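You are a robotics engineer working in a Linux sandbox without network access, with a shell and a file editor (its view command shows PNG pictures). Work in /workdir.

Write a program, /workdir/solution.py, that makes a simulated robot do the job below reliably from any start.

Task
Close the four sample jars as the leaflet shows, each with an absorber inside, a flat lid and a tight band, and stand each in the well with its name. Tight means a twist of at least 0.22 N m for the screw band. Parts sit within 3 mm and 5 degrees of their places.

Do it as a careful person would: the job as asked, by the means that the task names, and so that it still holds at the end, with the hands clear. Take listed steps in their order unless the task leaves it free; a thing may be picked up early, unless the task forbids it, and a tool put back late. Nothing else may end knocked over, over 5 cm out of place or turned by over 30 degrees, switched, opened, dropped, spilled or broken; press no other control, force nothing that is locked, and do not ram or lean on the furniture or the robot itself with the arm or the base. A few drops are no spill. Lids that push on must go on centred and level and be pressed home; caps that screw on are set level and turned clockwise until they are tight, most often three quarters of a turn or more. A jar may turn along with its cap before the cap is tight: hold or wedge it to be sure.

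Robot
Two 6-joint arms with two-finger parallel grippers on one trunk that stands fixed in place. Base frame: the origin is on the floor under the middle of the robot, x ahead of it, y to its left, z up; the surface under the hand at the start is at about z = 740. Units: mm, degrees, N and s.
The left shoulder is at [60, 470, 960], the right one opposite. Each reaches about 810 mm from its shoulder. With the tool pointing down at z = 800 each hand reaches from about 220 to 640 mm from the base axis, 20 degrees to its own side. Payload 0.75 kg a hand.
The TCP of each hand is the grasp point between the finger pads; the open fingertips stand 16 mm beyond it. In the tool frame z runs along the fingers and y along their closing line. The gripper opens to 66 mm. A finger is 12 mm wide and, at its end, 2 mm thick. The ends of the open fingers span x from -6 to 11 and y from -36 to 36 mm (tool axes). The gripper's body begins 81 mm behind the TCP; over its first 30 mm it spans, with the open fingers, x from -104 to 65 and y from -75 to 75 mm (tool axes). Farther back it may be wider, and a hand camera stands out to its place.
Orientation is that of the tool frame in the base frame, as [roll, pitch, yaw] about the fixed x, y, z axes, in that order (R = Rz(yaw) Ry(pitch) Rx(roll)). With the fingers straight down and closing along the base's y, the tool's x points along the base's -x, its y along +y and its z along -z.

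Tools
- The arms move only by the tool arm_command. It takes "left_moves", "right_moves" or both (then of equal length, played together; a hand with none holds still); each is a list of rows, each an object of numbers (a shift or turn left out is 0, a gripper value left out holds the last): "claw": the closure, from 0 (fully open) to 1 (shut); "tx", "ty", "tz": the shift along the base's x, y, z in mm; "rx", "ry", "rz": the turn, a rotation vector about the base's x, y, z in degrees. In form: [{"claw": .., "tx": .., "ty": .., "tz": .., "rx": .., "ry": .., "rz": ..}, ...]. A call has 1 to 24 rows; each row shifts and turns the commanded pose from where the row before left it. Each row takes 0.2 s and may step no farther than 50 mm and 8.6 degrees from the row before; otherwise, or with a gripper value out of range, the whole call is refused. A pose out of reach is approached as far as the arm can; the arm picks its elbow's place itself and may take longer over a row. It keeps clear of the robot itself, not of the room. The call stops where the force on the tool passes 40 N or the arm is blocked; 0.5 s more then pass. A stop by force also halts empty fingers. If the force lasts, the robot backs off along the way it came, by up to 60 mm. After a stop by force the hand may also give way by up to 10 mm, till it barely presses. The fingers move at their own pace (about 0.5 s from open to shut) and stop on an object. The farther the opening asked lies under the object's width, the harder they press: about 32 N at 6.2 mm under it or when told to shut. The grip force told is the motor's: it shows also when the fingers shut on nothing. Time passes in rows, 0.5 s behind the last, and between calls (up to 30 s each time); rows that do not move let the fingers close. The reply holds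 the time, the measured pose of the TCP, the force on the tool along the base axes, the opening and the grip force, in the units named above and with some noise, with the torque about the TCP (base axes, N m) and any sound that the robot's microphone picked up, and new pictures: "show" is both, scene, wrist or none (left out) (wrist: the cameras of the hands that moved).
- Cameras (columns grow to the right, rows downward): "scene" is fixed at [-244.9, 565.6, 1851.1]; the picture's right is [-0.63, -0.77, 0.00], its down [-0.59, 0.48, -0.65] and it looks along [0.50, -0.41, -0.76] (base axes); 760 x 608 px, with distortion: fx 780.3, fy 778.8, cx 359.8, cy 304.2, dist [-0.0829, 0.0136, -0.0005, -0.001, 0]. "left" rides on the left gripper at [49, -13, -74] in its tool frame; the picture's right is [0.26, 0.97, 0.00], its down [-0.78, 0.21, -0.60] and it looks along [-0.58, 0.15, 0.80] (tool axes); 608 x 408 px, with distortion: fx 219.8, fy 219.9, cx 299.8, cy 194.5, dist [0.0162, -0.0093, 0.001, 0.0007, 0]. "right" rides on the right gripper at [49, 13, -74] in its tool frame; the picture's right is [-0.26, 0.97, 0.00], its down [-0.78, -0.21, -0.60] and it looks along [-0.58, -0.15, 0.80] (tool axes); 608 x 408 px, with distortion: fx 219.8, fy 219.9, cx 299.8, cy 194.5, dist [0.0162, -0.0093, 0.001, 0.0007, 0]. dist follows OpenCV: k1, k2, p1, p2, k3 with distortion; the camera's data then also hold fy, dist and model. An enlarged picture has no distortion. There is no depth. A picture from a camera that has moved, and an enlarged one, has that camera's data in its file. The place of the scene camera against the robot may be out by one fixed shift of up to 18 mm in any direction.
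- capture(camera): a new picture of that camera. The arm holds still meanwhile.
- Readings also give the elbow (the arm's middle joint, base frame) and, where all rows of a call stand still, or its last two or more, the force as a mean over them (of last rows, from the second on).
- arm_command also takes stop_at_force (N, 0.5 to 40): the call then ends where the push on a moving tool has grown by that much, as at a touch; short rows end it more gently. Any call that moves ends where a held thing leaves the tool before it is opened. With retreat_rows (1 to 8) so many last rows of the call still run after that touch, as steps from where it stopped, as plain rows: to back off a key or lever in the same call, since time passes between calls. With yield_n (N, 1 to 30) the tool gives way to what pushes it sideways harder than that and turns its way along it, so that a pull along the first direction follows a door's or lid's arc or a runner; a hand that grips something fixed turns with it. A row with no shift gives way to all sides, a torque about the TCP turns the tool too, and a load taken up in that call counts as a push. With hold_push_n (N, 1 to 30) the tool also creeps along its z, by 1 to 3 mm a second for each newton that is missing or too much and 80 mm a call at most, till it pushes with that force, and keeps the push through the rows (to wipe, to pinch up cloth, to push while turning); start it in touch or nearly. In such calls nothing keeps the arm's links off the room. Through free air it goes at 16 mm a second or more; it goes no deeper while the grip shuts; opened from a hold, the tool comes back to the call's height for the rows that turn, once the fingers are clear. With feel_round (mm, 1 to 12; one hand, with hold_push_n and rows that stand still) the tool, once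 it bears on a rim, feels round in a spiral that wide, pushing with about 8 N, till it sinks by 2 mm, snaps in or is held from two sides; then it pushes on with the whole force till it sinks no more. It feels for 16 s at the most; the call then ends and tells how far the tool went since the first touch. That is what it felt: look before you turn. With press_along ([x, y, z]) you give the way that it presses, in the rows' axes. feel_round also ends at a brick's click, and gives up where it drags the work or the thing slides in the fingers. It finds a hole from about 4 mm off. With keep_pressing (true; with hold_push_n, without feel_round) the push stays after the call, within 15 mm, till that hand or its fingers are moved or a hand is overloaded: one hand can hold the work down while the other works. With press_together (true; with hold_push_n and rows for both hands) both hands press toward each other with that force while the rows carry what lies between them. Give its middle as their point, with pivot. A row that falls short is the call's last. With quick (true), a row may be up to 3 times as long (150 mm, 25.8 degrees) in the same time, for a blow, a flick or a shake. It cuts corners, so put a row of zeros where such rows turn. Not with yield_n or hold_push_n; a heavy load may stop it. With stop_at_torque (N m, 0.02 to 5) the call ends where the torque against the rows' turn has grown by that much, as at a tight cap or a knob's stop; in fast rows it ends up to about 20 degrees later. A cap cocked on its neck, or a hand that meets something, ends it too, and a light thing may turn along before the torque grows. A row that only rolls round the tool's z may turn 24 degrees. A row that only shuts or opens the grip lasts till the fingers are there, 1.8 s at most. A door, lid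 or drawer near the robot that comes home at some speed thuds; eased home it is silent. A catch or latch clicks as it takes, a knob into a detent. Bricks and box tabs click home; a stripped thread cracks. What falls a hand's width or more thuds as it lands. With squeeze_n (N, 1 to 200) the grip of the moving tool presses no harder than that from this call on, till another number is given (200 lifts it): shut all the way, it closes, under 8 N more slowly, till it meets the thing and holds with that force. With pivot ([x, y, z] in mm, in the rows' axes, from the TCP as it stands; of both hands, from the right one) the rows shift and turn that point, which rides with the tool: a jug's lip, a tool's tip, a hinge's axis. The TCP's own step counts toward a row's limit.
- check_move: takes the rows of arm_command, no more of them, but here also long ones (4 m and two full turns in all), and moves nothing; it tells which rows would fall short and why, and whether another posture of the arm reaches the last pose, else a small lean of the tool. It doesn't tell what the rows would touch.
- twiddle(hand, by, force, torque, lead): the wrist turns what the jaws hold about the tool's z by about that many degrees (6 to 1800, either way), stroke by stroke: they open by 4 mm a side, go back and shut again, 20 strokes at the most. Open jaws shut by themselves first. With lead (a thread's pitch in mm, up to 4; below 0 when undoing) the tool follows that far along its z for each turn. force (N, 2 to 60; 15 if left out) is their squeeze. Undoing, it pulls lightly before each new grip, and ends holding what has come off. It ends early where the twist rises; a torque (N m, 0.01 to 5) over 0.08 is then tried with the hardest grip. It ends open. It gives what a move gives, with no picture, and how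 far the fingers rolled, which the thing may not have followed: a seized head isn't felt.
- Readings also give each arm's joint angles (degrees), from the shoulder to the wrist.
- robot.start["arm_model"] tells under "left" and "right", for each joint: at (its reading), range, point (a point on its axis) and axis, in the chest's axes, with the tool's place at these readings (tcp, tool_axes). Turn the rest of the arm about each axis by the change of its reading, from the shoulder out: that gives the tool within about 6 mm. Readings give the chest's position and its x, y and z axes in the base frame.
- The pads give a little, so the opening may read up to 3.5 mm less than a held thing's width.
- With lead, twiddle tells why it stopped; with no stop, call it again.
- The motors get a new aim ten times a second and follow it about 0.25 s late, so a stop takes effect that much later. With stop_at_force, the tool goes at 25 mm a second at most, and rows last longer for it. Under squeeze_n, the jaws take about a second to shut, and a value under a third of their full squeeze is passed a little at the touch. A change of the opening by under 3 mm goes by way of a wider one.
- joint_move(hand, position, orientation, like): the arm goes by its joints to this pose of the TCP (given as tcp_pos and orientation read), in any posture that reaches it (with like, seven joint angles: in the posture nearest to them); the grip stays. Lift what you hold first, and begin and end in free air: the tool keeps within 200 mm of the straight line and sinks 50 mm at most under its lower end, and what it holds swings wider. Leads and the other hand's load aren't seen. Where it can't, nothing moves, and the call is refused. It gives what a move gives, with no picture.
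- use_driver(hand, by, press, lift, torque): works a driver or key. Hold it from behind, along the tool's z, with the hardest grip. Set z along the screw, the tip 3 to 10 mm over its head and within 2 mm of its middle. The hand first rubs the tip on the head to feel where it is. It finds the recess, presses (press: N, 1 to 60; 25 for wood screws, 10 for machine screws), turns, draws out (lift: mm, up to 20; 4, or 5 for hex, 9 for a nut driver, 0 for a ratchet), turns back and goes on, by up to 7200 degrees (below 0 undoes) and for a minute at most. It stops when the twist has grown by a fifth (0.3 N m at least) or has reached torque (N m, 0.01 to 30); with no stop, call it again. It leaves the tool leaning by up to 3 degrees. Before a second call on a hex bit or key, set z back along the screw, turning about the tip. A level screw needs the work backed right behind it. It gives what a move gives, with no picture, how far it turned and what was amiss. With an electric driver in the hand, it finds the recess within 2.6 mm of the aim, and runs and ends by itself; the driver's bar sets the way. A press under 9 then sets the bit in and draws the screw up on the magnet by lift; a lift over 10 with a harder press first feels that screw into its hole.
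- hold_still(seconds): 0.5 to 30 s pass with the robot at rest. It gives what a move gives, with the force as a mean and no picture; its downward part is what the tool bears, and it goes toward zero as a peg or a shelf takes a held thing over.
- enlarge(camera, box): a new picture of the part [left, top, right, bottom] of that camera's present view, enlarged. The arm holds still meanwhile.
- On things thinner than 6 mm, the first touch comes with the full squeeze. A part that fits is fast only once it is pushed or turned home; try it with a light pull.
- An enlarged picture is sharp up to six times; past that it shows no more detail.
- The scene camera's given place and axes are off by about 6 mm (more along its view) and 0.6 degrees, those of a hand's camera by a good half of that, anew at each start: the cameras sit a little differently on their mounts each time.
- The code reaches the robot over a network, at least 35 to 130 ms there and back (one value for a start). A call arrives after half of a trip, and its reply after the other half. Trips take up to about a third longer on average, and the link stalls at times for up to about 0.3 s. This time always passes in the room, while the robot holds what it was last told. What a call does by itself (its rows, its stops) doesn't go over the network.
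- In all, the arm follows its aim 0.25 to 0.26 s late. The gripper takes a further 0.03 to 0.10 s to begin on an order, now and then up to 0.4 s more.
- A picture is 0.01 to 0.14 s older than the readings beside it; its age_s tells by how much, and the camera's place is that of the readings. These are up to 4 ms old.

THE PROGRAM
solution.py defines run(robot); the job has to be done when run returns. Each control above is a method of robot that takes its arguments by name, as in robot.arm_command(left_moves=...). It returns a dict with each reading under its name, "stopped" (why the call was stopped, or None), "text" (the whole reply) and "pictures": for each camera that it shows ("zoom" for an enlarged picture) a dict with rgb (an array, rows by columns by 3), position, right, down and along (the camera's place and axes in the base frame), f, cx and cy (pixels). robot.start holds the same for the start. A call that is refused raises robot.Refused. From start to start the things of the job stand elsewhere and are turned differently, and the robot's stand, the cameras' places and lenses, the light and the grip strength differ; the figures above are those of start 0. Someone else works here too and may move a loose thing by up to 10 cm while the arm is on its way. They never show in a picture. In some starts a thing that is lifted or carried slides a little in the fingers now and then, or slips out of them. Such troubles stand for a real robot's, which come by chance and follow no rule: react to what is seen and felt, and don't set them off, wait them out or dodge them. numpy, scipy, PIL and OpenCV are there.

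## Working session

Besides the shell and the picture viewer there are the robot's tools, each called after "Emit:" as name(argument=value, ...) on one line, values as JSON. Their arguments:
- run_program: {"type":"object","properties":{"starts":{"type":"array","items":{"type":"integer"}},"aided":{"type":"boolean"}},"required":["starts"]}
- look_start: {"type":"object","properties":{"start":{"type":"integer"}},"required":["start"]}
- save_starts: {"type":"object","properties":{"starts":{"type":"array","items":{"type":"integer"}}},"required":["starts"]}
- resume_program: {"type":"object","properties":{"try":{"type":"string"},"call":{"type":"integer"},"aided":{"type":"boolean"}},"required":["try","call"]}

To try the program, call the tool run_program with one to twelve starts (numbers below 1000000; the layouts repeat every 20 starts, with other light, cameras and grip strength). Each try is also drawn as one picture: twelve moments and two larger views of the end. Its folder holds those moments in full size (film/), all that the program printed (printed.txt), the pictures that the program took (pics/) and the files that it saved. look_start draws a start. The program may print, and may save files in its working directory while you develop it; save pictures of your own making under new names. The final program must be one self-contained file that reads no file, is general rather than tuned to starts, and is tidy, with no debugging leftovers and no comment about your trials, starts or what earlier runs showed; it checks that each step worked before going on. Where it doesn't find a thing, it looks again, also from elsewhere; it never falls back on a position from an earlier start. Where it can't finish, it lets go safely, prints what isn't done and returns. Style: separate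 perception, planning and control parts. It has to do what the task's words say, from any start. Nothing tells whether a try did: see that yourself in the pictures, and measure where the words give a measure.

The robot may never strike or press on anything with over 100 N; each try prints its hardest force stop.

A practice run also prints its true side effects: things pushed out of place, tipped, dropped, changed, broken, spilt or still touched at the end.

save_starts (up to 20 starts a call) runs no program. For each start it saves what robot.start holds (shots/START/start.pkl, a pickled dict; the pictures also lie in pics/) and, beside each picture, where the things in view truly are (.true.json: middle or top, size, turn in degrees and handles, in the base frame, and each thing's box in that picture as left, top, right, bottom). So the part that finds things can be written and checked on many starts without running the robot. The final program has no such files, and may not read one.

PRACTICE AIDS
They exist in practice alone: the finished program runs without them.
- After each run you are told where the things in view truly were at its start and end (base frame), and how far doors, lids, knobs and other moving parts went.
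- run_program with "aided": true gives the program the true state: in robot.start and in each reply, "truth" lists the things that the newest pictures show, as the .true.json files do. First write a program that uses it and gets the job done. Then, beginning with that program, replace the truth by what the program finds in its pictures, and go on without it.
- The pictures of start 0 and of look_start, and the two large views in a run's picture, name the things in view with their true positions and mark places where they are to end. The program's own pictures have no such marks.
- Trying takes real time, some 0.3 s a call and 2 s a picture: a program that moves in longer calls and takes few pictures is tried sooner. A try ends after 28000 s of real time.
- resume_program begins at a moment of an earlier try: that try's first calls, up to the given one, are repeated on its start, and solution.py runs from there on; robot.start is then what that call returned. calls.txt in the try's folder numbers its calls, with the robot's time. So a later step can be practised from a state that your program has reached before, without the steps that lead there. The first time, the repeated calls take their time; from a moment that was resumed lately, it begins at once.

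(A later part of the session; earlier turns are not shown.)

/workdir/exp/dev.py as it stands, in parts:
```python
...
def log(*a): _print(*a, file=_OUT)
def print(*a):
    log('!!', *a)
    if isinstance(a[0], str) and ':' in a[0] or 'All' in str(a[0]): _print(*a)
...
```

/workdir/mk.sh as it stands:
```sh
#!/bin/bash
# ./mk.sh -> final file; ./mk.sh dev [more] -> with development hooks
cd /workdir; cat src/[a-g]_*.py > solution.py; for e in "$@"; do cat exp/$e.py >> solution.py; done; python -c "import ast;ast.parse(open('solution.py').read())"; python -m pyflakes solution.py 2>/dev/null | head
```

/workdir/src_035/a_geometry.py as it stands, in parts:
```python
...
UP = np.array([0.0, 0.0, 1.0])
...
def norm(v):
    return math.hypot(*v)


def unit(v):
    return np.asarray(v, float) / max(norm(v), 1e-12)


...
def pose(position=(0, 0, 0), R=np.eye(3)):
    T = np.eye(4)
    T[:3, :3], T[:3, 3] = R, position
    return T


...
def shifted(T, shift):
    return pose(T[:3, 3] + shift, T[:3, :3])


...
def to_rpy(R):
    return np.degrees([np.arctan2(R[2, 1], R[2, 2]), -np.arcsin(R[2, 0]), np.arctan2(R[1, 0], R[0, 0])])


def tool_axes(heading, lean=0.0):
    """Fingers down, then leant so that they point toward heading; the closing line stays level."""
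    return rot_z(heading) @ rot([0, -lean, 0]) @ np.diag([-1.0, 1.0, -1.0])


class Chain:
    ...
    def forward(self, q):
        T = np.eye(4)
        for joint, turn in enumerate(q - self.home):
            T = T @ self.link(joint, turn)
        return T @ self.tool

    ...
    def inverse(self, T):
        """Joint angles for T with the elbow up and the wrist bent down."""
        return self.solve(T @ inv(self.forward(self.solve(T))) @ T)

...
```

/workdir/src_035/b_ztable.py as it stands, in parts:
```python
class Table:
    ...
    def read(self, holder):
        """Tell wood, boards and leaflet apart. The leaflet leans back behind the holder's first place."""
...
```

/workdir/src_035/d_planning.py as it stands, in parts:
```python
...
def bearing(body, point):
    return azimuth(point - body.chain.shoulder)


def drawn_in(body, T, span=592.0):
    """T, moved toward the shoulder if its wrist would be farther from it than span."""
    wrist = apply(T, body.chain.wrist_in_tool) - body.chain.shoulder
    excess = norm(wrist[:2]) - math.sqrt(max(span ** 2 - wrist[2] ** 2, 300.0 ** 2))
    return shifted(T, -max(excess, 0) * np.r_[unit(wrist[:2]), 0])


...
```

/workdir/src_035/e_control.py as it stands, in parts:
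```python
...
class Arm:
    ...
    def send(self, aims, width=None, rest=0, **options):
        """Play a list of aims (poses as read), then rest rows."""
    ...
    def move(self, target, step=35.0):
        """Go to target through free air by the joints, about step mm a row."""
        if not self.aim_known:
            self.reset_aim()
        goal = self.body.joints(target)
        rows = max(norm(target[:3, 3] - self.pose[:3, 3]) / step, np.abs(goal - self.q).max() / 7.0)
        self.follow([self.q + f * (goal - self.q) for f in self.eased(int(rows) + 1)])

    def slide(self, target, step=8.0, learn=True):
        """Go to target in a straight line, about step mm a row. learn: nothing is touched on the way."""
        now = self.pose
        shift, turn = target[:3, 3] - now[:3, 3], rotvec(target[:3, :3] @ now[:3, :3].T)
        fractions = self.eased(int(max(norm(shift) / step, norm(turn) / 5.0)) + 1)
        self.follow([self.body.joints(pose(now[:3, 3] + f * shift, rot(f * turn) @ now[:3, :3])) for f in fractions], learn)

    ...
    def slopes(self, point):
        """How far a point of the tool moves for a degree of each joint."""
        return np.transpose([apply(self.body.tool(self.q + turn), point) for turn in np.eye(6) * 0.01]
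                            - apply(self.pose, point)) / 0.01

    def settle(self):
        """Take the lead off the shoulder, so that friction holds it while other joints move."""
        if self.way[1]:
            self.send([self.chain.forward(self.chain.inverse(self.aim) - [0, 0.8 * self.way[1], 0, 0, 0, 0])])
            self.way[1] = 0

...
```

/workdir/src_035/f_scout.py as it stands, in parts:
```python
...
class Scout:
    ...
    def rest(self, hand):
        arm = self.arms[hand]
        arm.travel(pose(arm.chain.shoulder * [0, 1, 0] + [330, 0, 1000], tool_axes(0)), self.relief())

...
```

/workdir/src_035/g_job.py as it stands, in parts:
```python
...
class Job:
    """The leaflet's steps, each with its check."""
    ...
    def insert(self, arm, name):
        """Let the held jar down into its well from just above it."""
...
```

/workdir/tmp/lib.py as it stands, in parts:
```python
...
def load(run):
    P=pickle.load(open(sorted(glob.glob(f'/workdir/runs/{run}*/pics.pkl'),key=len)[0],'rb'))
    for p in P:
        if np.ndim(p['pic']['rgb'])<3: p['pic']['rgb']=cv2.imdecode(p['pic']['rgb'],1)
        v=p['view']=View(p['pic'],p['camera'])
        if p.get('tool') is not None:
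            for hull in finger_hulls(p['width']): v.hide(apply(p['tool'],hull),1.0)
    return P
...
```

```bash
cd /workdir/tmp; cat > c1.py <<'EOF'
import pickle,sys,numpy as np
np.set_printoptions(precision=2,suppress=True,linewidth=200,sign=' ',floatmode='fixed')
D=pickle.load(open(f'/workdir/runs/{sys.argv[1]}/D.pkl','rb'))
n=0
for d in D:
    if d['goal'] is not None and 'approach' in d['tag']:
        t=d['tag'].split('/')[-1]
        if t=='follow': n+=1; print()
        if n<=int(sys.argv[2]): print(t[:6].ljust(6),str(d['rows']).rjust(2),'da',(d['a1']-d['a0'])[[0,1,2,4]],'dq',(d['q1']-d['q0'])[[0,1,2,4]],'lead',(d['a1']-d['q1'])[[0,1,2,4]],'err',d['p1']-d['goal'])
for j in (2,4,0):
    R=[d for d in D if d['tag']==f'ramp{j}']
    if R: print(j,'lead',np.array([(d['a1']-d['q1'])[j] for d in R])); print('  dq',np.array([(d['q1']-d['q0'])[j] for d in R]))
EOF
python c1.py 036_start109 6; python c1.py 036_start119 4
```

```text
follow  5 da [ 0.02 -2.61  2.60 -2.64] dq [ 0.03 -0.05  2.09 -2.14] lead [ 0.12 -3.20  0.11 -0.58] err [ 1.03 -0.51  4.40]
settle  1 da [-0.00  0.80 -0.00  0.00] dq [ 0.01  0.01  0.34 -0.35] lead [ 0.12 -2.41 -0.24 -0.23] err [ 0.93 -0.51  2.50]
creep   5 da [ 0.08  0.00  0.40 -0.40] dq [ 0.10 -0.05  0.08 -0.13] lead [ 0.09 -2.36  0.08 -0.50] err [-0.27  0.39  2.70]
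creep   8 da [-0.24  0.00  0.42 -0.38] dq [-0.00 -0.03  0.88 -0.65] lead [-0.14 -2.33 -0.38 -0.23] err [-0.57 -0.51 -1.90]
creep   7 da [-0.02  0.00 -0.58  0.37] dq [-0.04 -0.03 -0.77  0.60] lead [-0.12 -2.30 -0.20 -0.45] err [ 0.13 -0.01  2.70]
creep   8 da [-0.00  0.00  0.75 -0.71] dq [-0.05  0.04 -0.37 -0.07] lead [-0.08 -2.34  0.92 -1.09] err [ 0.93  1.19  4.80]
creep   7 da [ 0.22  0.00 -0.00  0.68] dq [ 0.02 -0.10  1.45 -0.44] lead [ 0.13 -2.24 -0.52  0.03] err [-1.37 -1.51 -3.00]
creep   8 da [-0.24  0.00 -0.00 -0.80] dq [ 0.00 -0.07 -0.22 -0.41] lead [-0.12 -2.16 -0.31 -0.36] err [-0.17  0.29 -0.20]
creep   3 da [-0.02  0.00 -0.00  0.33] dq [-0.08  0.06  0.39 -0.44] lead [-0.06 -2.22 -0.70  0.42] err [ 0.53 -0.11 -2.80]
creep   6 da [ 0.25  0.00 -0.00  0.04] dq [ 0.09 -0.09 -0.80  0.79] lead [ 0.10 -2.14  0.11 -0.33] err [ 0.43  0.39  2.40]
creep   2 da [ 0.01  0.00 -0.00  0.14] dq [ 0.02 -0.05  0.59 -0.34] lead [ 0.10 -2.09 -0.48  0.16] err [-0.17 -0.31 -0.50]

follow  6 da [ 0.03  0.56  1.75 -2.25] dq [ 0.15  0.85  0.55 -1.80] lead [ 0.09 -0.33  0.05 -0.32] err [ 0.34  1.42  6.20]
settle  1 da [-0.00 -0.80 -0.00  0.00] dq [-0.01  0.05 -0.15  0.19] lead [ 0.09 -1.18  0.20 -0.51] err [ 0.34  1.32  6.30]
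creep  13 da [-0.25  0.00  0.96 -0.82] dq [ 0.05 -0.02  1.59 -1.27] lead [-0.21 -1.16 -0.43 -0.06] err [-0.76 -0.78 -2.20]
creep   9 da [-0.01  0.00 -0.64  0.36] dq [-0.00 -0.06  0.01  0.05] lead [-0.22 -1.10 -1.09  0.26] err [-0.56 -1.08 -1.70]
creep   8 da [ 0.22  0.00 -0.20 -0.36] dq [-0.02  0.11 -0.68 -0.13] lead [ 0.02 -1.21 -0.60  0.02] err [ 0.84  1.62  1.90]
creep  13 da [-0.23  0.00  0.53  0.55] dq [-0.06  0.04  0.15  0.51] lead [-0.14 -1.25 -0.22  0.06] err [ 0.24 -0.68 -0.40]
creep   7 da [ 0.25  0.00 -0.00 -0.40] dq [ 0.06 -0.01  0.04 -0.03] lead [ 0.04 -1.24 -0.26 -0.31] err [-0.26 -0.38 -0.50]
creep   1 da [-0.00  0.00 -0.00 -0.12] dq [ 0.02 -0.00 -0.08 -0.02] lead [ 0.03 -1.24 -0.17 -0.42] err [-0.16  0.02  0.10]

follow  5 da [ 0.04  0.49  1.79 -2.20] dq [ 0.19  0.53  1.00 -1.73] lead [ 0.09 -0.49  0.05 -0.28] err [-0.47  1.78  4.80]
settle  1 da [-0.00 -0.80 -0.00  0.00] dq [ 0.09 -0.06  0.32 -0.36] lead [ 0.00 -1.24 -0.27  0.08] err [-0.37  1.58  3.90]
creep  10 da [-0.30  0.00  0.58 -0.42] dq [-0.18  0.07  0.52 -0.19] lead [-0.11 -1.30 -0.21 -0.16] err [ 0.33 -0.82 -0.10]
creep   7 da [ 0.26  0.00 -0.00 -0.13] dq [ 0.11  0.01  0.24 -0.25] lead [ 0.04 -1.31 -0.45 -0.04] err [-0.67 -0.42 -1.40]
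creep   9 da [-0.23  0.00 -0.54  0.33] dq [ 0.02 -0.00 -0.68  0.58] lead [-0.21 -1.31 -0.31 -0.30] err [-0.27  0.48  2.30]
creep   8 da [-0.04  0.00  0.73 -0.69] dq [-0.17 -0.01  0.10 -0.29] lead [-0.08 -1.30  0.32 -0.70] err [ 1.33 -0.02  2.20]
creep   8 da [ 0.29  0.00  0.32 -0.20] dq [ 0.03  0.06  0.46 -0.52] lead [ 0.18 -1.35  0.18 -0.38] err [ 0.73 -0.02 -0.70]
creep   3 da [ 0.05  0.00 -0.00  0.39] dq [ 0.09  0.08  0.06  0.16] lead [ 0.14 -1.44  0.12 -0.15] err [-0.27 -0.32 -2.30]
creep   3 da [-0.00  0.00 -0.00 -0.40] dq [ 0.01 -0.06  0.15 -0.09] lead [ 0.13 -1.37 -0.03 -0.45] err [-0.47 -0.52 -2.50]
creep   2 da [-0.00  0.00 -0.00 -0.19] dq [ 0.01 -0.04  0.35 -0.51] lead [ 0.12 -1.34 -0.38 -0.13] err [-1.17  0.18 -3.60]
creep   7 da [-0.29  0.00 -0.00 -0.14] dq [-0.15 -0.03 -0.10 -0.06] lead [-0.01 -1.30 -0.28 -0.21] err [ 0.13  0.08 -2.40]

follow  6 da [ 0.03  0.56  1.83 -2.30] dq [ 0.13  0.41  1.56 -2.17] lead [ 0.14 -0.42  0.02 -0.33] err [-0.06  0.65  5.30]
settle  1 da [-0.00 -0.80 -0.00  0.00] dq [-0.01 -0.01  0.06 -0.05] lead [ 0.15 -1.21 -0.04 -0.29] err [ 0.14  0.45  5.10]
creep   9 da [-0.00  0.00  0.86 -0.99] dq [ 0.12  0.08  0.79 -1.07] lead [ 0.03 -1.30  0.03 -0.20] err [ 0.04  0.35  0.60]
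creep   3 da [-0.00  0.00 -0.00  0.38] dq [ 0.03 -0.04  0.39 -0.16] lead [-0.01 -1.26 -0.36  0.33] err [-0.76 -0.55 -1.40]
creep  11 da [-0.24  0.00 -0.55  0.00] dq [-0.06  0.01 -0.99  0.88] lead [-0.19 -1.28  0.09 -0.54] err [-0.56  1.05  3.70]
creep  11 da [-0.07  0.00  0.96 -0.88] dq [-0.15  0.00  0.74 -1.04] lead [-0.11 -1.28  0.31 -0.38] err [ 0.74  0.45  0.40]
creep   7 da [ 0.24  0.00 -0.00  0.49] dq [ 0.19 -0.01  0.57  0.14] lead [-0.05 -1.27 -0.26 -0.03] err [-1.46 -1.65 -3.60]
creep  15 da [-0.25  0.00 -0.83  0.05] dq [-0.18  0.09 -1.24  0.25] lead [-0.13 -1.36  0.14 -0.22] err [ 1.24  1.95  3.40]
creep   7 da [ 0.23  0.00 -0.00  0.62] dq [ 0.06 -0.05  0.23  0.12] lead [ 0.04 -1.30 -0.09  0.28] err [ 1.14  0.55  2.20]
creep   3 da [ 0.06  0.00 -0.00  0.27] dq [ 0.02  0.03 -0.23  0.60] lead [ 0.09 -1.34  0.14 -0.05] err [-0.06  0.15  2.40]

follow  5 da [ 0.01 -2.41  2.24 -2.50] dq [ 0.18 -0.42  2.81 -2.79] lead [ 0.05 -3.36  0.26 -0.28] err [-0.67  1.46  5.30]
settle  1 da [-0.00  0.80 -0.00  0.00] dq [ 0.00  0.00  0.33 -0.23] lead [ 0.05 -2.56 -0.07 -0.05] err [-0.57  0.86  3.40]
creep   9 da [-0.28  0.00  0.52 -0.46] dq [-0.15 -0.04  0.06 -0.12] lead [-0.08 -2.52  0.40 -0.39] err [ 1.13  0.16  3.60]
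creep   9 da [ 0.28  0.00  0.54 -0.43] dq [ 0.02 -0.02  0.10 -0.08] lead [ 0.18 -2.50  0.85 -0.74] err [ 0.93  0.16  3.30]
creep   6 da [ 0.05  0.00  0.50 -0.41] dq [ 0.07 -0.03  0.62 -0.79] lead [ 0.16 -2.47  0.72 -0.36] err [ 0.43  0.66  0.70]
creep   4 da [-0.00  0.00 -0.00  0.49] dq [ 0.00 -0.01  0.41  0.10] lead [ 0.16 -2.46  0.32  0.03] err [-0.47 -0.94 -2.10]
creep   4 da [-0.00  0.00 -0.00 -0.56] dq [ 0.01 -0.09 -0.16 -0.05] lead [ 0.15 -2.37  0.47 -0.48] err [-0.17 -0.14  0.10]

follow  6 da [ 0.01  0.66  1.69 -2.15] dq [ 0.11  0.69  1.13 -1.72] lead [ 0.13 -0.94  0.52 -0.24] err [ 0.85  1.10  4.00]
settle  1 da [-0.00 -0.80 -0.00  0.00] dq [ 0.02  0.03 -0.06  0.23] lead [ 0.11 -1.77  0.58 -0.47] err [ 0.45  0.80  3.70]
creep   7 da [-0.00  0.00  0.61 -0.62] dq [ 0.02 -0.02  0.51 -0.49] lead [ 0.09 -1.75  0.67 -0.60] err [-0.15  0.20  1.30]
creep   6 da [-0.23  0.00  0.24 -0.31] dq [ 0.02  0.03  0.32 -0.34] lead [-0.16 -1.78  0.59 -0.58] err [ 0.25 -0.60 -0.50]
creep   6 da [ 0.25  0.00 -0.00 -0.10] dq [ 0.04  0.00  0.23 -0.54] lead [ 0.06 -1.78  0.36 -0.14] err [-0.55  0.60 -1.20]
creep   9 da [-0.27  0.00 -0.65  0.69] dq [-0.06 -0.07  0.13  0.04] lead [-0.16 -1.72 -0.41  0.51] err [-0.05 -0.50 -1.40]
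creep   6 da [ 0.23  0.00 -0.23  0.21] dq [ 0.06  0.02 -0.66  0.84] lead [ 0.01 -1.74  0.02 -0.12] err [ 0.05 -0.00  1.40]
creep   8 da [-0.00  0.00  0.66 -0.65] dq [ 0.03 -0.02  0.10 -0.19] lead [-0.01 -1.72  0.58 -0.59] err [-0.05  0.20  1.20]
creep   6 da [-0.22  0.00  0.21 -0.27] dq [-0.17  0.06  0.01 -0.28] lead [-0.07 -1.78  0.79 -0.58] err [ 0.85  0.50  0.90]
creep   7 da [ 0.24  0.00 -0.00  0.52] dq [ 0.09 -0.06  0.45 -0.18] lead [ 0.09 -1.72  0.34  0.13] err [-0.45 -0.40 -1.10]
creep   6 da [-0.22  0.00 -0.00 -0.44] dq [ 0.01 -0.02  0.08 -0.06] lead [-0.14 -1.70  0.26 -0.26] err [-0.75 -0.40 -1.30]


2 lead [ 0.80  0.91  0.82  0.83  0.85  0.74  0.74  0.75  0.54  0.56  0.49  0.49  0.63  0.43  0.49  0.51  0.43  0.41  0.47  0.36  0.39  0.33  0.37  0.32  0.30  0.24  0.22  0.25  0.49  0.38  0.33  0.33  0.41
  0.49  0.55  0.61  0.63  0.51  0.55  0.62  0.11  0.13  0.13  0.17  0.14  0.28  0.32  0.38]
  dq [ 0.01 -0.06  0.16  0.05  0.04  0.17  0.06  0.05  0.28  0.04  0.13  0.06 -0.08  0.26  0.00  0.04  0.02 -0.04 -0.12  0.06 -0.09 -0.00 -0.10 -0.01 -0.04  0.00 -0.04 -0.09 -0.30  0.05 -0.02 -0.06 -0.02
 -0.03  0.00  0.00  0.05  0.18  0.02 -0.02  0.57  0.05  0.06  0.02  0.09 -0.08  0.02  0.00]
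4 lead [-0.24 -0.16 -0.08  0.02 -0.05 -0.09 -0.14 -0.04 -0.14 -0.05  0.04  0.15  0.12 -0.08 -0.12 -0.19 -0.24 -0.30 -0.38 -0.44 -0.52 -0.71 -0.38 -0.39 -0.17 -0.03  0.14  0.25 -0.17 -0.15 -0.10 -0.09  0.13
  0.19  0.24 -0.15]
  dq [ 0.01 -0.03 -0.01 -0.04  0.12  0.10  0.11 -0.04  0.15 -0.03 -0.03 -0.05 -0.02  0.13 -0.01  0.01 -0.01  0.00  0.01  0.00  0.02  0.14 -0.40 -0.04 -0.16 -0.09 -0.11 -0.04  0.48  0.04  0.01  0.05 -0.16
  0.00  0.01  0.45]
0 lead [-0.16 -0.08 -0.02  0.03  0.00  0.05  0.02 -0.03 -0.10 -0.16 -0.18 -0.22 -0.25 -0.32 -0.23 -0.18 -0.11 -0.05  0.02  0.05 -0.04  0.04 -0.00  0.05]
  dq [-0.01 -0.02  0.00  0.01  0.09  0.01  0.09  0.11  0.01  0.00 -0.03 -0.02 -0.03  0.01 -0.16 -0.11 -0.01  0.00 -0.01  0.03  0.15 -0.02  0.10  0.01]

follow  5 da [ 0.01  0.09  2.48 -2.56] dq [-0.00  0.43  1.04 -1.46] lead [ 0.15 -0.64  0.46 -0.86] err [ 0.27  0.57  5.20]
settle  1 da [ 0.00 -0.80  0.00  0.00] dq [ 0.04  0.05  0.72 -0.37] lead [ 0.11 -1.48 -0.26 -0.49] err [ 0.07 -0.83  0.40]
creep   2 da [ 0.03  0.00  0.00 -0.18] dq [ 0.05 -0.12  0.60 -0.88] lead [ 0.09 -1.37 -0.86  0.22] err [ 0.07  0.17 -1.00]
creep   6 da [ 0.00  0.00 -0.50  0.51] dq [-0.06  0.10 -0.42  0.41] lead [ 0.15 -1.47 -0.94  0.32] err [ 0.27  0.07 -0.00]

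follow  5 da [ 0.03  0.46  1.84 -2.30] dq [ 0.03  0.60  0.67 -1.76] lead [ 0.21 -0.45  0.20 -0.50] err [ 1.54  0.82  6.10]
settle  1 da [ 0.00 -0.80  0.00  0.00] dq [ 0.02  0.05  0.30 -0.15] lead [ 0.19 -1.31 -0.10 -0.34] err [ 1.24  0.12  3.70]
creep   7 da [ 0.07  0.00  0.56 -0.46] dq [ 0.18 -0.05  1.15 -0.90] lead [ 0.09 -1.26 -0.69  0.10] err [-0.86 -0.48 -2.10]
creep  10 da [-0.24  0.00 -0.64  0.41] dq [ 0.02 -0.04 -0.67  0.61] lead [-0.18 -1.22 -0.66 -0.11] err [-0.56  0.32  1.90]
creep   8 da [-0.05  0.00  0.68 -0.70] dq [-0.10  0.02  0.15 -0.27] lead [-0.12 -1.24 -0.13 -0.54] err [ 0.24  0.02  1.10]
creep   6 da [ 0.22  0.00  0.18 -0.17] dq [ 0.05 -0.00  0.56 -0.45] lead [ 0.05 -1.24 -0.51 -0.26] err [-0.46 -0.48 -1.90]
creep   8 da [ 0.00  0.00 -0.62  0.45] dq [ 0.02 -0.02 -0.01  0.04] lead [ 0.03 -1.21 -1.12  0.15] err [-0.66 -0.38 -1.60]
creep   7 da [-0.23  0.00  0.00 -0.47] dq [-0.14  0.11 -0.72  0.01] lead [-0.06 -1.33 -0.40 -0.33] err [ 1.94  1.12  2.00]
creep   9 da [ 0.28  0.00  0.00  0.83] dq [ 0.08 -0.10  0.19  0.62] lead [ 0.14 -1.22 -0.58 -0.11] err [-0.06 -0.58  0.90]
creep   3 da [ 0.02  0.00  0.00 -0.42] dq [ 0.02  0.08 -0.11 -0.17] lead [ 0.14 -1.31 -0.47 -0.37] err [-0.06  0.52  1.00]
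creep   6 da [-0.23  0.00  0.00  0.39] dq [-0.07 -0.04  0.13 -0.19] lead [-0.02 -1.27 -0.60  0.21] err [ 0.14  0.52  0.90]

follow  5 da [ 0.04  0.56  1.67 -2.14] dq [ 0.20  0.43  1.18 -1.91] lead [ 0.13 -0.07 -0.88  0.28] err [-0.17  0.28  4.90]
settle  1 da [ 0.00 -0.80  0.00  0.00] dq [ 0.02 -0.04 -0.26  0.60] lead [ 0.11 -0.84 -0.62 -0.31] err [-0.77 -0.22  6.10]
creep  12 da [-0.25  0.00  1.10 -1.52] dq [-0.03  0.09  1.11 -1.60] lead [-0.10 -0.92 -0.63 -0.23] err [ 0.53 -0.72  0.20]
creep   7 da [ 0.27  0.00  0.00 -0.08] dq [-0.03  0.00  0.07 -0.17] lead [ 0.20 -0.92 -0.70 -0.14] err [-0.07 -0.02 -0.00]

follow  6 da [-0.00  0.62  1.67 -2.21] dq [ 0.10  0.64  1.15 -2.09] lead [ 0.05 -0.15 -0.60  0.06] err [-0.56  0.85  4.70]
settle  1 da [ 0.00 -0.80  0.00  0.00] dq [ 0.04  0.07 -0.13  0.36] lead [ 0.01 -1.02 -0.48 -0.30] err [-0.96  0.35  4.20]
creep  10 da [-0.29  0.00  0.75 -1.00] dq [-0.13 -0.05  0.29 -0.54] lead [-0.15 -0.97 -0.01 -0.76] err [ 0.34  0.25  3.70]
creep   8 da [ 0.22  0.00  0.62 -0.71] dq [-0.04 -0.00  0.39 -0.79] lead [ 0.11 -0.97  0.22 -0.68] err [ 0.84  0.85  2.40]
creep   5 da [ 0.03  0.00  0.33 -0.13] dq [ 0.02  0.04  0.55 -0.48] lead [ 0.12 -1.01 -0.00 -0.32] err [ 0.24  0.15 -0.90]




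2 lead [-0.07 -0.34 -0.34 -0.38 -0.41 -0.39 -0.27 -0.25 -0.22 -0.26 -0.21 -0.21 -0.32 -0.31 -0.30 -0.22 -0.27 -0.23 -0.26 -0.23 -0.21 -0.24 -0.23 -0.34 -0.41 -0.47 -0.56 -0.53 -0.54 -0.60 -0.69 -0.71 -0.58
 -0.59 -0.39 -0.44 -0.37 -0.35 -0.18 -0.14 -0.08 -0.11 -0.17 -0.23 -0.23 -0.19 -0.13 -0.07]
  dq [ 0.24  0.33  0.06  0.10  0.09  0.05 -0.06  0.04  0.04  0.09  0.01  0.05  0.17  0.05  0.05 -0.02 -0.01 -0.10 -0.03 -0.09 -0.08 -0.03 -0.07  0.05  0.01  0.00  0.03 -0.09 -0.05 -0.01  0.04 -0.04 -0.07
  0.06 -0.13  0.11 -0.01  0.04 -0.11  0.02  0.01  0.09  0.12  0.12  0.06  0.01  0.00  0.00]
4 lead [ 0.01  0.11  0.19  0.28  0.38  0.03  0.06  0.07  0.27  0.33  0.33  0.39  0.37  0.15  0.25  0.19  0.10  0.04 -0.04 -0.10 -0.21  0.34  0.31  0.25  0.32  0.22  0.29  0.35  0.42  0.49  0.55  0.16  0.17
  0.20  0.24  0.33]
  dq [-0.02 -0.04 -0.02 -0.03 -0.04  0.41  0.03  0.05 -0.14  0.00  0.06  0.00 -0.04  0.16 -0.16  0.00  0.03  0.00  0.01  0.00  0.05 -0.61 -0.03  0.00 -0.01  0.16 -0.01  0.00 -0.01 -0.01  0.00  0.45  0.05
  0.04  0.02 -0.03]
0 lead [ 0.03  0.09  0.10  0.19  0.17  0.18  0.18  0.26  0.16  0.08  0.03  0.03 -0.02  0.00 -0.03 -0.00  0.06  0.14  0.18  0.21  0.22  0.23  0.24  0.23]
  dq [-0.00  0.01  0.04 -0.03  0.08  0.05  0.06 -0.02  0.04  0.02 -0.01 -0.06 -0.01 -0.08 -0.03 -0.08 -0.00 -0.02  0.02  0.03  0.05  0.05  0.05  0.07]
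```

```bash
cd /workdir; cat > exp/e24.py <<'EOF'

def _run(robot):
    job = Job(robot); s = job.scout; rng = np.random.default_rng(1)
    s.rest('left'); arm = s.arms['right']; s.rest('right')
    r = robot.check_move(right_moves=[{'tz': 0.0}]); log(list(r.keys()), r['text'][:300]); fast = 'right_tcp_pos' in r
    def watch(label, n=10):
        z, t, q2, q4 = [arm.pose[2, 3]], [arm.reply['t']], [arm.q[2]], [arm.q[4]]; a = arm.chain.inverse(arm.aim)
        for k in range(n):
            arm.read(robot.check_move(right_moves=[{'tz': 0.0}]) if fast else robot.hold_still(seconds=0.5)); z.append(arm.pose[2, 3]); t.append(arm.reply['t']); q2.append(arm.q[2]); q4.append(arm.q[4])
        log(label, 'dt', round(t[-1] - t[0], 1), 'z', np.array(z) - 900); log('     lead2', a[2] - np.array(q2)); log('     lead4', a[4] - np.array(q4))
    p = np.array([400, 70, 900.0]); T = pose(p, tool_axes(bearing(arm.body, p), 28)); T = drawn_in(arm.body, T, 585)
    arm.move(shifted(T, 16 * UP)); watch('move'); arm.slide(T, step=4.0); watch('slide'); arm.settle(); watch('settle')
    for d, rows in ((0.8, 8), (-0.8, 8), (0.8, 8), (-0.8, 8), (0.8, 1), (-0.8, 1), (0.8, 24), (-0.8, 24), (0.8, 3), (-0.8, 3)):
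        a = arm.chain.inverse(arm.aim)
        arm.send([arm.chain.forward(a + np.array([0, 0, d, 0, -d, 0]) * k / rows) for k in range(1, rows + 1)]); watch(f'step {d} {rows}', 8)
EOF
./mk.sh dev e24
```

```text
(no output)
```

Emit:
run_program(starts=[109])

```text
start 109: the program ran to its end; ended at 157 s after 128 calls; force stops 0; side effects: none; picture: runs/037_start109/film.png
truly, at the start (base frame, mm): jar holder middle [553.0, 84.0, 753.0], turned 0.0 degrees; tomato jar middle [377.0, 4.0, 769.0], turned -53.0 degrees; small absorber sachet middle [560.0, 471.0, 760.0], turned -91.0 degrees; flat lid middle [462.0, -172.0, 766.0], turned -85.0 degrees; spinach jar middle [472.0, 351.0, 784.0], turned -66.0 degrees; small absorber sachet middle [559.0, 415.0, 760.0], turned -91.0 degrees; flat lid middle [551.0, -164.0, 766.0], turned -85.0 degrees; pumpkin jar middle [616.0, 505.0, 777.0], turned -178.0 degrees; small absorber sachet middle [558.0, 359.0, 760.0], turned -91.0 degrees; flat lid middle [559.0, -252.0, 766.0], turned -85.0 degrees; beet jar middle [370.0, 301.0, 784.0], turned -35.0 degrees; small absorber sachet middle [557.0, 303.0, 760.0], turned -91.0 degrees; flat lid middle [567.0, -341.0, 766.0], turned -85.0 degrees; screw band middle [686.0, -239.0, 747.0], turned 156.0 degrees; screw band middle [309.0, -271.0, 755.0], turned -150.0 degrees; screw band middle [431.0, -308.0, 762.0], turned 58.0 degrees
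truly, at the end (base frame, mm): jar holder middle [553.0, 84.0, 753.0], turned 0.0 degrees; tomato jar middle [377.0, 4.0, 769.0], turned -53.0 degrees; small absorber sachet middle [560.0, 471.0, 760.0], turned -91.0 degrees; spinach jar middle [472.0, 351.0, 784.0], turned -66.0 degrees; small absorber sachet middle [559.0, 415.0, 760.0], turned -91.0 degrees; flat lid middle [551.0, -164.0, 766.0], turned -85.0 degrees; pumpkin jar middle [616.0, 505.0, 777.0], turned -178.0 degrees; small absorber sachet middle [558.0, 359.0, 760.0], turned -91.0 degrees; flat lid middle [559.0, -252.0, 766.0], turned -85.0 degrees; beet jar middle [370.0, 301.0, 784.0], turned -35.0 degrees; small absorber sachet middle [557.0, 303.0, 760.0], turned -91.0 degrees; flat lid middle [567.0, -341.0, 766.0], turned -85.0 degrees; screw band middle [686.0, -239.0, 747.0], turned 156.0 degrees; screw band middle [309.0, -271.0, 755.0], turned -150.0 degrees; screw band middle [431.0, -308.0, 762.0], turned 58.0 degrees; screw band middle [374.0, -440.0, 747.0], turned 106.0 degrees
```

```bash
cd /workdir; grep -v "text" runs/037_start109/o.txt | cut -c1-400
```

```text
move dt 10.7 z [13.1 13.1 13.2 13.1 13.1 13.1 13.1 13.2 13.2 13.1 13. ]
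     lead2 [-1.07 -1.11 -0.99 -0.95 -1.03 -0.93 -0.89 -0.81 -0.77 -0.91 -0.88]
     lead4 [-0.11  0.03 -0.04 -0.05  0.11  0.06  0.04 -0.   -0.02  0.17  0.17]
slide dt 10.9 z [ 0.8  0.3 -0.2 -0.6 -0.9 -1.2 -1.6 -1.9 -2.1 -2.4 -2.6]
     lead2 [ 0.17  0.07 -0.01  0.09  0.06 -0.01  0.14  0.07 -0.03 -0.1   0.04]
     lead4 [-0.52 -0.42 -0.33 -0.46 -0.41 -0.35 -0.49 -0.43 -0.36 -0.3  -0.46]
settle dt 10.7 z [-2.9 -2.9 -2.9 -2.8 -2.8 -2.8 -2.9 -3.  -3.2 -3.3 -3.4]
     lead2 [ 0.01  0.03  0.02 -0.11 -0.08 -0.08 -0.11  0.05 -0.01 -0.06 -0.11]
     lead4 [-0.41 -0.42 -0.42 -0.25 -0.26 -0.26 -0.24 -0.42 -0.37 -0.33 -0.3 ]
step 0.8 8 dt 8.6 z [-7.3 -7.5 -7.6 -7.8 -7.8 -7.8 -7.9 -7.9 -7.9]
     lead2 [-0.14 -0.04 -0.07 -0.15 -0.18 -0.16 -0.2  -0.2  -0.2 ]
     lead4 [-0.43 -0.57 -0.54 -0.48 -0.47 -0.48 -0.45 -0.45 -0.45]
step -0.8 8 dt 8.6 z [-4.3 -4.  -3.8 -3.8 -3.6 -3.5 -3.5 -3.4 -3.4]
     lead2 [-0.42 -0.44 -0.42 -0.42 -0.32 -0.32 -0.32 -0.31 -0.31]
     lead4 [-0.18 -0.09 -0.12 -0.12 -0.18 -0.2  -0.2  -0.21 -0.21]
step 0.8 8 dt 8.6 z [-4.8 -5.  -5.2 -5.5 -5.6 -5.7 -5.8 -5.8 -5.8]
     lead2 [0.25 0.17 0.09 0.15 0.07 0.04 0.03 0.03 0.03]
     lead4 [-0.75 -0.69 -0.63 -0.63 -0.59 -0.56 -0.54 -0.54 -0.54]
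step -0.8 8 dt 8.6 z [-5.9 -5.6 -5.4 -5.3 -5.1 -5.  -4.9 -4.8 -4.7]
     lead2 [-0.76 -0.71 -0.65 -0.62 -0.56 -0.6  -0.59 -0.55 -0.7 ]
     lead4 [ 0.15  0.09  0.04  0.02 -0.03 -0.03 -0.04 -0.07  0.11]
step 0.8 1 dt 8.5 z [-4.5 -4.7 -4.9 -5.1 -5.2 -5.4 -5.5 -5.6 -5.7]
     lead2 [ 0.17  0.13  0.07  0.09  0.06 -0.   -0.01 -0.02 -0.23]
     lead4 [-0.63 -0.59 -0.54 -0.53 -0.5  -0.45 -0.44 -0.43 -0.32]
step -0.8 1 dt 8.6 z [-4.1 -3.7 -3.6 -3.3 -3.1 -2.9 -2.7 -2.6 -2.5]
     lead2 [-0.45 -0.35 -0.46 -0.36 -0.28 -0.19 -0.29 -0.25 -0.18]
     lead4 [-0.19 -0.28 -0.12 -0.19 -0.25 -0.32 -0.18 -0.2  -0.25]
step 0.8 24 dt 8.5 z [-3.1 -3.4 -3.6 -4.  -4.2 -4.4 -4.5 -4.5 -4.7]
     lead2 [0.4  0.3  0.26 0.15 0.27 0.21 0.2  0.31 0.29]
     lead4 [-0.53 -0.45 -0.41 -0.32 -0.47 -0.42 -0.41 -0.46 -0.43]
step -0.8 24 dt 8.6 z [-5.1 -5.2 -5.2 -5.3 -5.3 -5.3 -5.3 -5.3 -5.3]
     lead2 [-0.66 -0.51 -0.57 -0.61 -0.61 -0.65 -0.67 -0.67 -0.7 ]
     lead4 [0.25 0.07 0.1  0.13 0.13 0.15 0.16 0.16 0.17]
step 0.8 3 dt 8.5 z [-5.2 -5.4 -5.5 -5.5 -5.6 -5.7 -5.8 -5.9 -6. ]
     lead2 [0.16 0.1  0.05 0.17 0.12 0.09 0.08 0.03 0.02]
     lead4 [-0.55 -0.5  -0.47 -0.52 -0.49 -0.46 -0.45 -0.42 -0.4 ]
step -0.8 3 dt 8.7 z [-5.2 -4.9 -4.7 -4.5 -4.4 -4.2 -4.1 -4.  -3.9]
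     lead2 [-0.53 -0.5  -0.44 -0.38 -0.49 -0.42 -0.39 -0.34 -0.33]
     lead4 [-0.04 -0.08 -0.13 -0.18 -0.02 -0.07 -0.1  -0.13 -0.15]
end real 60 cpu 1 calls 128 pics 0
```

```bash
cd /workdir/tmp; cat > c2.py <<'EOF'
import pickle,sys,numpy as np
np.set_printoptions(precision=1,suppress=True,linewidth=250,sign=' ',floatmode='fixed')
for run in sys.argv[1:]:
  D=pickle.load(open(f'/workdir/runs/{run}/D.pkl','rb')); print(run)
  for j in (2,4,0):
    R=[d for d in D if d['tag']==f'ramp{j}']; P=np.array([d['p1'] for d in R]); r=P[0,:2]-(60,-470); r/=np.linalg.norm(r); P=P-R[0]['p0']
    J=np.array([d['j'] for d in R]); J=J-J[0]
    print(j,'rad',P[:,:2]@r) if j else print(j,'tan',P[:,:2]@[-r[1],r[0]])
    if j==2: print('  z  ',P[:,2])
    print('  jnt',J[:,[0,1,3,4,5,6][j]])
    if j: print('  oth',J[:,{2:5,4:3}[j]])
EOF
python c2.py 036_start109 036_start110 036_start119
```

```text
036_start109
2 rad [-0.0 -0.1 -0.9 -1.0 -1.1 -1.7 -1.5 -1.6 -2.5 -2.6 -3.2 -3.4 -3.1 -4.0 -4.0 -4.1 -4.1 -4.3 -4.3 -4.7 -4.6 -4.6 -4.5 -3.9 -3.8 -3.8 -3.7 -3.5 -2.4 -1.7 -1.7 -1.5 -1.5 -1.4 -1.4 -1.4 -1.5 -1.6 -2.1 -2.3 -4.4 -4.4 -4.6 -4.6 -4.8 -5.4 -5.5 -5.5]
  z   [-0.1 -0.3 -1.9 -2.1 -2.2 -3.2 -3.3 -3.5 -4.5 -4.6 -6.3 -6.4 -6.4 -7.4 -7.4 -7.5 -7.6 -7.8 -8.0 -8.2 -7.6 -7.3 -6.7 -6.2 -6.0 -6.0 -5.9 -5.5 -3.7 -3.0 -3.0 -2.9 -2.9 -2.8 -2.8 -2.8 -3.0 -3.3 -4.4 -4.7 -7.5 -7.7 -7.8 -7.8 -8.2 -8.9 -8.9 -8.9]
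  jnt [ 0.0  0.0  0.2  0.2  0.3  0.4  0.5  0.5  0.7  0.7  0.9  0.9  1.0  1.1  1.1  1.1  1.2  1.2  1.2  1.2  1.1  1.0  0.9  0.8  0.8  0.8  0.8  0.8  0.4  0.4  0.4  0.4  0.4  0.4  0.4  0.4  0.4  0.5  0.6  0.7  1.2  1.2  1.2  1.2  1.3  1.3  1.3  1.3]
  oth [ 0.0  0.0  0.0  0.0  0.0 -0.1 -0.2 -0.2 -0.3 -0.3 -0.3 -0.3 -0.4 -0.5 -0.5 -0.5 -0.5 -0.5 -0.4 -0.3 -0.1 -0.1  0.1 -0.1 -0.1 -0.1 -0.1  0.0  0.1 -0.1 -0.2 -0.2 -0.2 -0.2 -0.2 -0.2 -0.2 -0.3 -0.3 -0.3 -0.4 -0.5 -0.5 -0.5 -0.5 -0.3 -0.2 -0.2]
4 rad [ 0.1 -0.0 -0.0 -0.1 -0.3 -1.2 -1.4 -1.5 -1.6 -1.4 -1.5 -1.6 -1.7 -2.0 -2.1 -2.1 -2.1 -2.1 -2.0 -2.0 -2.0 -2.2 -1.1 -1.2 -1.1 -1.5 -2.1 -2.2 -3.3 -3.2 -3.2 -3.1 -3.1 -3.1 -3.0 -4.1]
  jnt [ 0.0  0.0  0.0  0.0  0.0  0.3  0.3  0.3  0.3  0.3  0.4  0.4  0.4  0.4  0.4  0.4  0.4  0.4  0.4  0.4  0.4  0.5  0.1  0.1  0.0 -0.1 -0.2 -0.3  0.2  0.2  0.2  0.2  0.2  0.2  0.2  0.6]
  oth [ 0.0  0.0  0.0  0.0  0.1  0.1  0.1  0.1  0.1  0.1  0.2  0.2  0.2  0.2  0.2  0.3  0.3  0.2  0.2  0.2  0.2  0.2  0.2  0.2  0.2  0.4  0.6  0.7  0.6  0.6  0.6  0.6  0.5  0.5  0.5  0.5]
0 tan [-0.0 -0.2 -0.2 -0.1  0.8  0.9  1.8  2.6  2.7  2.7  2.6  2.4  2.1  2.2  0.8  0.1  0.0  0.0 -0.1  0.1  1.8  1.8  2.5  2.6]
  jnt [ 0.0  0.0  0.0  0.0  0.1  0.1  0.2  0.3  0.3  0.3  0.3  0.3  0.2  0.2  0.1  0.0  0.0  0.0  0.0  0.0  0.1  0.1  0.2  0.3]
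036_start110
2 rad [ 0.0  0.0  0.0  0.0 -0.0  0.0  0.3  0.4 -0.2 -0.6 -0.9 -1.0 -1.2 -1.4 -1.5 -1.6 -2.1 -2.1 -2.2 -2.2 -2.6 -2.8 -2.4 -0.6 -0.5 -0.5 -0.5 -0.6 -0.8 -0.7 -0.8 -1.0 -0.9 -0.8 -0.7 -0.3 -0.2 -0.3 -0.3 -0.0 -0.0 -0.8 -0.9 -1.0 -1.1 -1.4 -1.6 -2.0]
  z   [ 0.0  0.0  0.0 -0.1 -0.3 -0.4 -0.4 -0.8 -1.6 -3.1 -3.4 -3.5 -3.7 -3.9 -4.1 -4.4 -4.8 -4.7 -4.8 -4.8 -5.0 -5.2 -4.0 -2.7 -2.7 -2.8 -2.8 -2.8 -2.9 -2.8 -2.8 -2.8 -2.6 -2.4 -2.3 -2.0 -2.0 -2.1 -2.2 -2.1 -2.3 -3.0 -3.1 -3.3 -3.4 -4.3 -4.6 -5.3]
  jnt [ 0.0  0.0  0.0  0.0  0.1  0.1  0.1  0.2  0.4  0.6  0.6  0.6  0.7  0.7  0.7  0.7  0.8  0.7  0.7  0.7  0.7  0.6  0.5  0.4  0.4  0.4  0.5  0.4  0.4  0.4  0.4  0.3  0.3  0.3  0.3  0.2  0.2  0.3  0.3  0.3  0.3  0.4  0.4  0.4  0.4  0.6  0.6  0.7]
  oth [ 0.0  0.0  0.0  0.0  0.0 -0.1 -0.2 -0.3 -0.4 -0.6 -0.5 -0.5 -0.5 -0.5 -0.5 -0.5 -0.3 -0.3 -0.3 -0.3 -0.1  0.1  0.2 -0.4 -0.4 -0.5 -0.5 -0.4 -0.4 -0.4 -0.2 -0.1 -0.1 -0.1 -0.1 -0.1 -0.2 -0.2 -0.2 -0.4 -0.4 -0.2 -0.2 -0.2 -0.2 -0.3 -0.3 -0.3]
4 rad [-0.3 -0.5 -0.5 -0.5 -0.5 -1.9 -1.9 -1.8 -1.7 -1.7 -1.8 -1.9 -2.0 -2.2 -2.2 -2.2 -2.4 -2.5 -2.5 -2.5 -2.5 -2.7 -2.6 -1.0 -1.1 -0.8 -0.8 -1.0 -2.7 -2.7 -2.6 -2.6 -2.6 -2.6 -2.5 -2.5]
  jnt [ 0.0 -0.1 -0.1 -0.2 -0.2  0.2  0.2  0.2  0.2  0.2  0.2  0.2  0.2  0.2  0.2  0.2  0.2  0.2  0.2  0.2  0.2  0.3  0.3 -0.2 -0.2 -0.3 -0.4 -0.4  0.2  0.2  0.2  0.2  0.2  0.2  0.2  0.2]
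  oth [ 0.0  0.0  0.1  0.1  0.1  0.1  0.1  0.1  0.1  0.1  0.1  0.2  0.2  0.2  0.2  0.3  0.3  0.3  0.3  0.3  0.3  0.3  0.2  0.2  0.2  0.3  0.3  0.4  0.4  0.3  0.3  0.3  0.3  0.3  0.3  0.3]
0 tan [-0.1  0.4  0.5  0.9  1.0  1.2  2.4  2.8  2.8  2.9  2.9  2.6  2.6  1.8  0.8  0.2  0.1  0.1  0.1  0.2  0.7  1.4  2.0  2.7]
  jnt [ 0.0  0.0  0.0  0.0  0.0  0.1  0.2  0.3  0.3  0.3  0.3  0.2  0.2  0.1  0.0  0.0  0.0  0.0  0.0  0.0  0.0  0.1  0.2  0.2]
036_start119
2 rad [ 0.2 -0.9 -1.0 -1.3 -1.7 -1.8 -2.5 -2.6 -2.7 -2.9 -3.2 -3.3 -4.2 -4.3 -5.3 -5.2 -5.2 -5.9 -5.8 -5.4 -5.2 -5.2 -3.2 -3.4 -3.4 -3.4 -3.5 -3.8 -3.7 -3.5 -3.3 -3.2 -3.0 -2.9 -2.6 -2.5 -2.5 -2.9 -2.9 -3.0 -3.0 -3.2 -3.4 -3.6 -3.7 -4.7 -4.7 -4.7]
  z   [-0.9 -3.3 -3.5 -3.7 -4.3 -4.5 -5.0 -5.1 -5.2 -5.4 -5.7 -6.0 -7.0 -7.2 -8.0 -8.0 -7.9 -8.3 -8.1 -7.2 -7.0 -6.9 -5.7 -5.7 -5.8 -5.8 -5.8 -6.0 -5.8 -5.5 -5.3 -5.2 -5.1 -5.0 -4.7 -4.7 -4.6 -4.8 -4.8 -4.9 -5.0 -5.1 -5.7 -6.4 -6.6 -7.1 -7.1 -7.1]
  jnt [ 0.0  0.4  0.4  0.4  0.5  0.6  0.6  0.6  0.6  0.6  0.7  0.7  0.9  1.0  1.0  1.0  1.0  0.9  0.9  0.8  0.7  0.7  0.7  0.7  0.7  0.7  0.7  0.7  0.7  0.6  0.6  0.6  0.6  0.5  0.5  0.5  0.5  0.5  0.5  0.5  0.5  0.6  0.6  0.8  0.8  0.9  0.9  0.8]
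  oth [ 0.0 -0.1 -0.1 -0.1 -0.1 -0.1  0.1  0.1  0.1  0.1  0.1  0.1  0.1  0.0  0.3  0.4  0.4  0.6  0.6  0.7  0.7  0.7  0.2  0.2  0.2  0.2  0.2  0.4  0.4  0.4  0.3  0.3  0.3  0.3  0.2  0.2  0.1  0.3  0.3  0.3  0.3  0.3  0.3  0.1  0.1  0.3  0.4  0.4]
4 rad [-0.0 -0.2 -0.2 -0.3 -0.5 -1.7 -1.6 -1.5 -1.4 -1.4 -1.2 -1.2 -1.3 -1.3 -1.3 -1.3 -1.2 -1.2 -1.2 -1.2 -1.1 -0.6 -0.7 -0.7 -0.8 -0.8 -0.8 -0.8 -0.9 -0.9 -0.9 -1.8 -1.7 -1.6 -1.6 -1.7]
  jnt [ 0.0  0.0  0.0  0.0  0.0  0.3  0.4  0.4  0.4  0.4  0.4  0.4  0.4  0.4  0.4  0.4  0.4  0.4  0.4  0.4  0.4 -0.1 -0.1 -0.1 -0.1 -0.1 -0.1 -0.1 -0.1 -0.1 -0.1  0.3  0.4  0.4  0.4  0.3]
  oth [ 0.0  0.0  0.0  0.1  0.1  0.1  0.0  0.0  0.0  0.0  0.0  0.0  0.0  0.0  0.0  0.0  0.0  0.0  0.0  0.0 -0.1  0.1  0.1  0.1  0.1  0.1  0.1  0.2  0.2  0.2  0.2  0.2  0.1  0.1  0.1  0.1]
0 tan [-0.0  0.0  0.1  0.1  0.6  1.0  1.5  2.1  2.2  2.3  2.2  1.6  1.5  0.8  0.6 -0.4 -0.4 -0.4 -0.3 -0.0  0.4  0.8  1.4  2.1]
  jnt [ 0.0  0.0  0.0  0.0  0.1  0.1  0.2  0.2  0.3  0.3  0.3  0.2  0.2  0.1  0.1  0.0  0.0  0.0  0.0  0.0  0.0  0.1  0.2  0.2]
```

```bash
cd /workdir; cat > exp/e25.py <<'EOF'

def _run(robot):
    job = Job(robot); s = job.scout
    s.rest('left'); arm = s.arms['right']; s.rest('right')
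    p = np.array([400, 70, 900.0]); T = pose(p, tool_axes(bearing(arm.body, p), 28)); T = drawn_in(arm.body, T, 585); r = unit((p - arm.chain.shoulder) * [1, 1, 0])
    def step(mode, change):
        a = arm.chain.inverse(arm.aim); rows = 6; p0 = arm.pose[:3, 3].copy(); want = arm.slopes(np.zeros(3)) @ change
        qs = [a + change * min(1, k / 4) for k in range(1, rows + 1)]
        if mode == 'roll': qs = [q + np.eye(6)[5] * 2.0 * (-1) ** k for k, q in enumerate(qs)] + [qs[-1]]
        if mode == 'yaw': qs = [q + np.eye(6)[0] * 0.1 * (-1) ** k for k, q in enumerate(qs)] + [qs[-1]]
        if mode == 'joint':
            arm.aim = arm.chain.forward(qs[-1]); arm.read(robot.joint_move(hand='right', position=arm.aim[:3, 3].tolist(), orientation=to_rpy(arm.aim[:3, :3]).tolist(), like=np.insert(arm.q, 2, 0).tolist()))
        else: arm.send([arm.chain.forward(q) for q in qs])
        d = arm.pose[:3, 3] - p0
        return d @ r, d[2], want @ r, want[2]
    for mode in ('plain', 'roll', 'yaw', 'joint'):
        arm.move(shifted(T, 16 * UP)); arm.slide(T, step=4.0); arm.settle(); log(mode)
        R = np.array([step(mode, np.array([0, 0, d, 0, -d, 0])) for d in [0.3] * 5 + [-0.3] * 6 + [0.3] * 5]); log('  elbow want', R[0, 2:], '\n   dz', R[:, 1].round(1), '\n   dr', R[:, 0].round(1))
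        R = np.array([step(mode, np.array([0, 0, 0, 0, d, 0])) for d in [0.15] * 6 + [-0.15] * 8]); log('  wrist want', R[0, 2:], '\n   dz', R[:, 1].round(1), '\n   dr', R[:, 0].round(1))
EOF
./mk.sh dev e25
```

```text
(no output)
```

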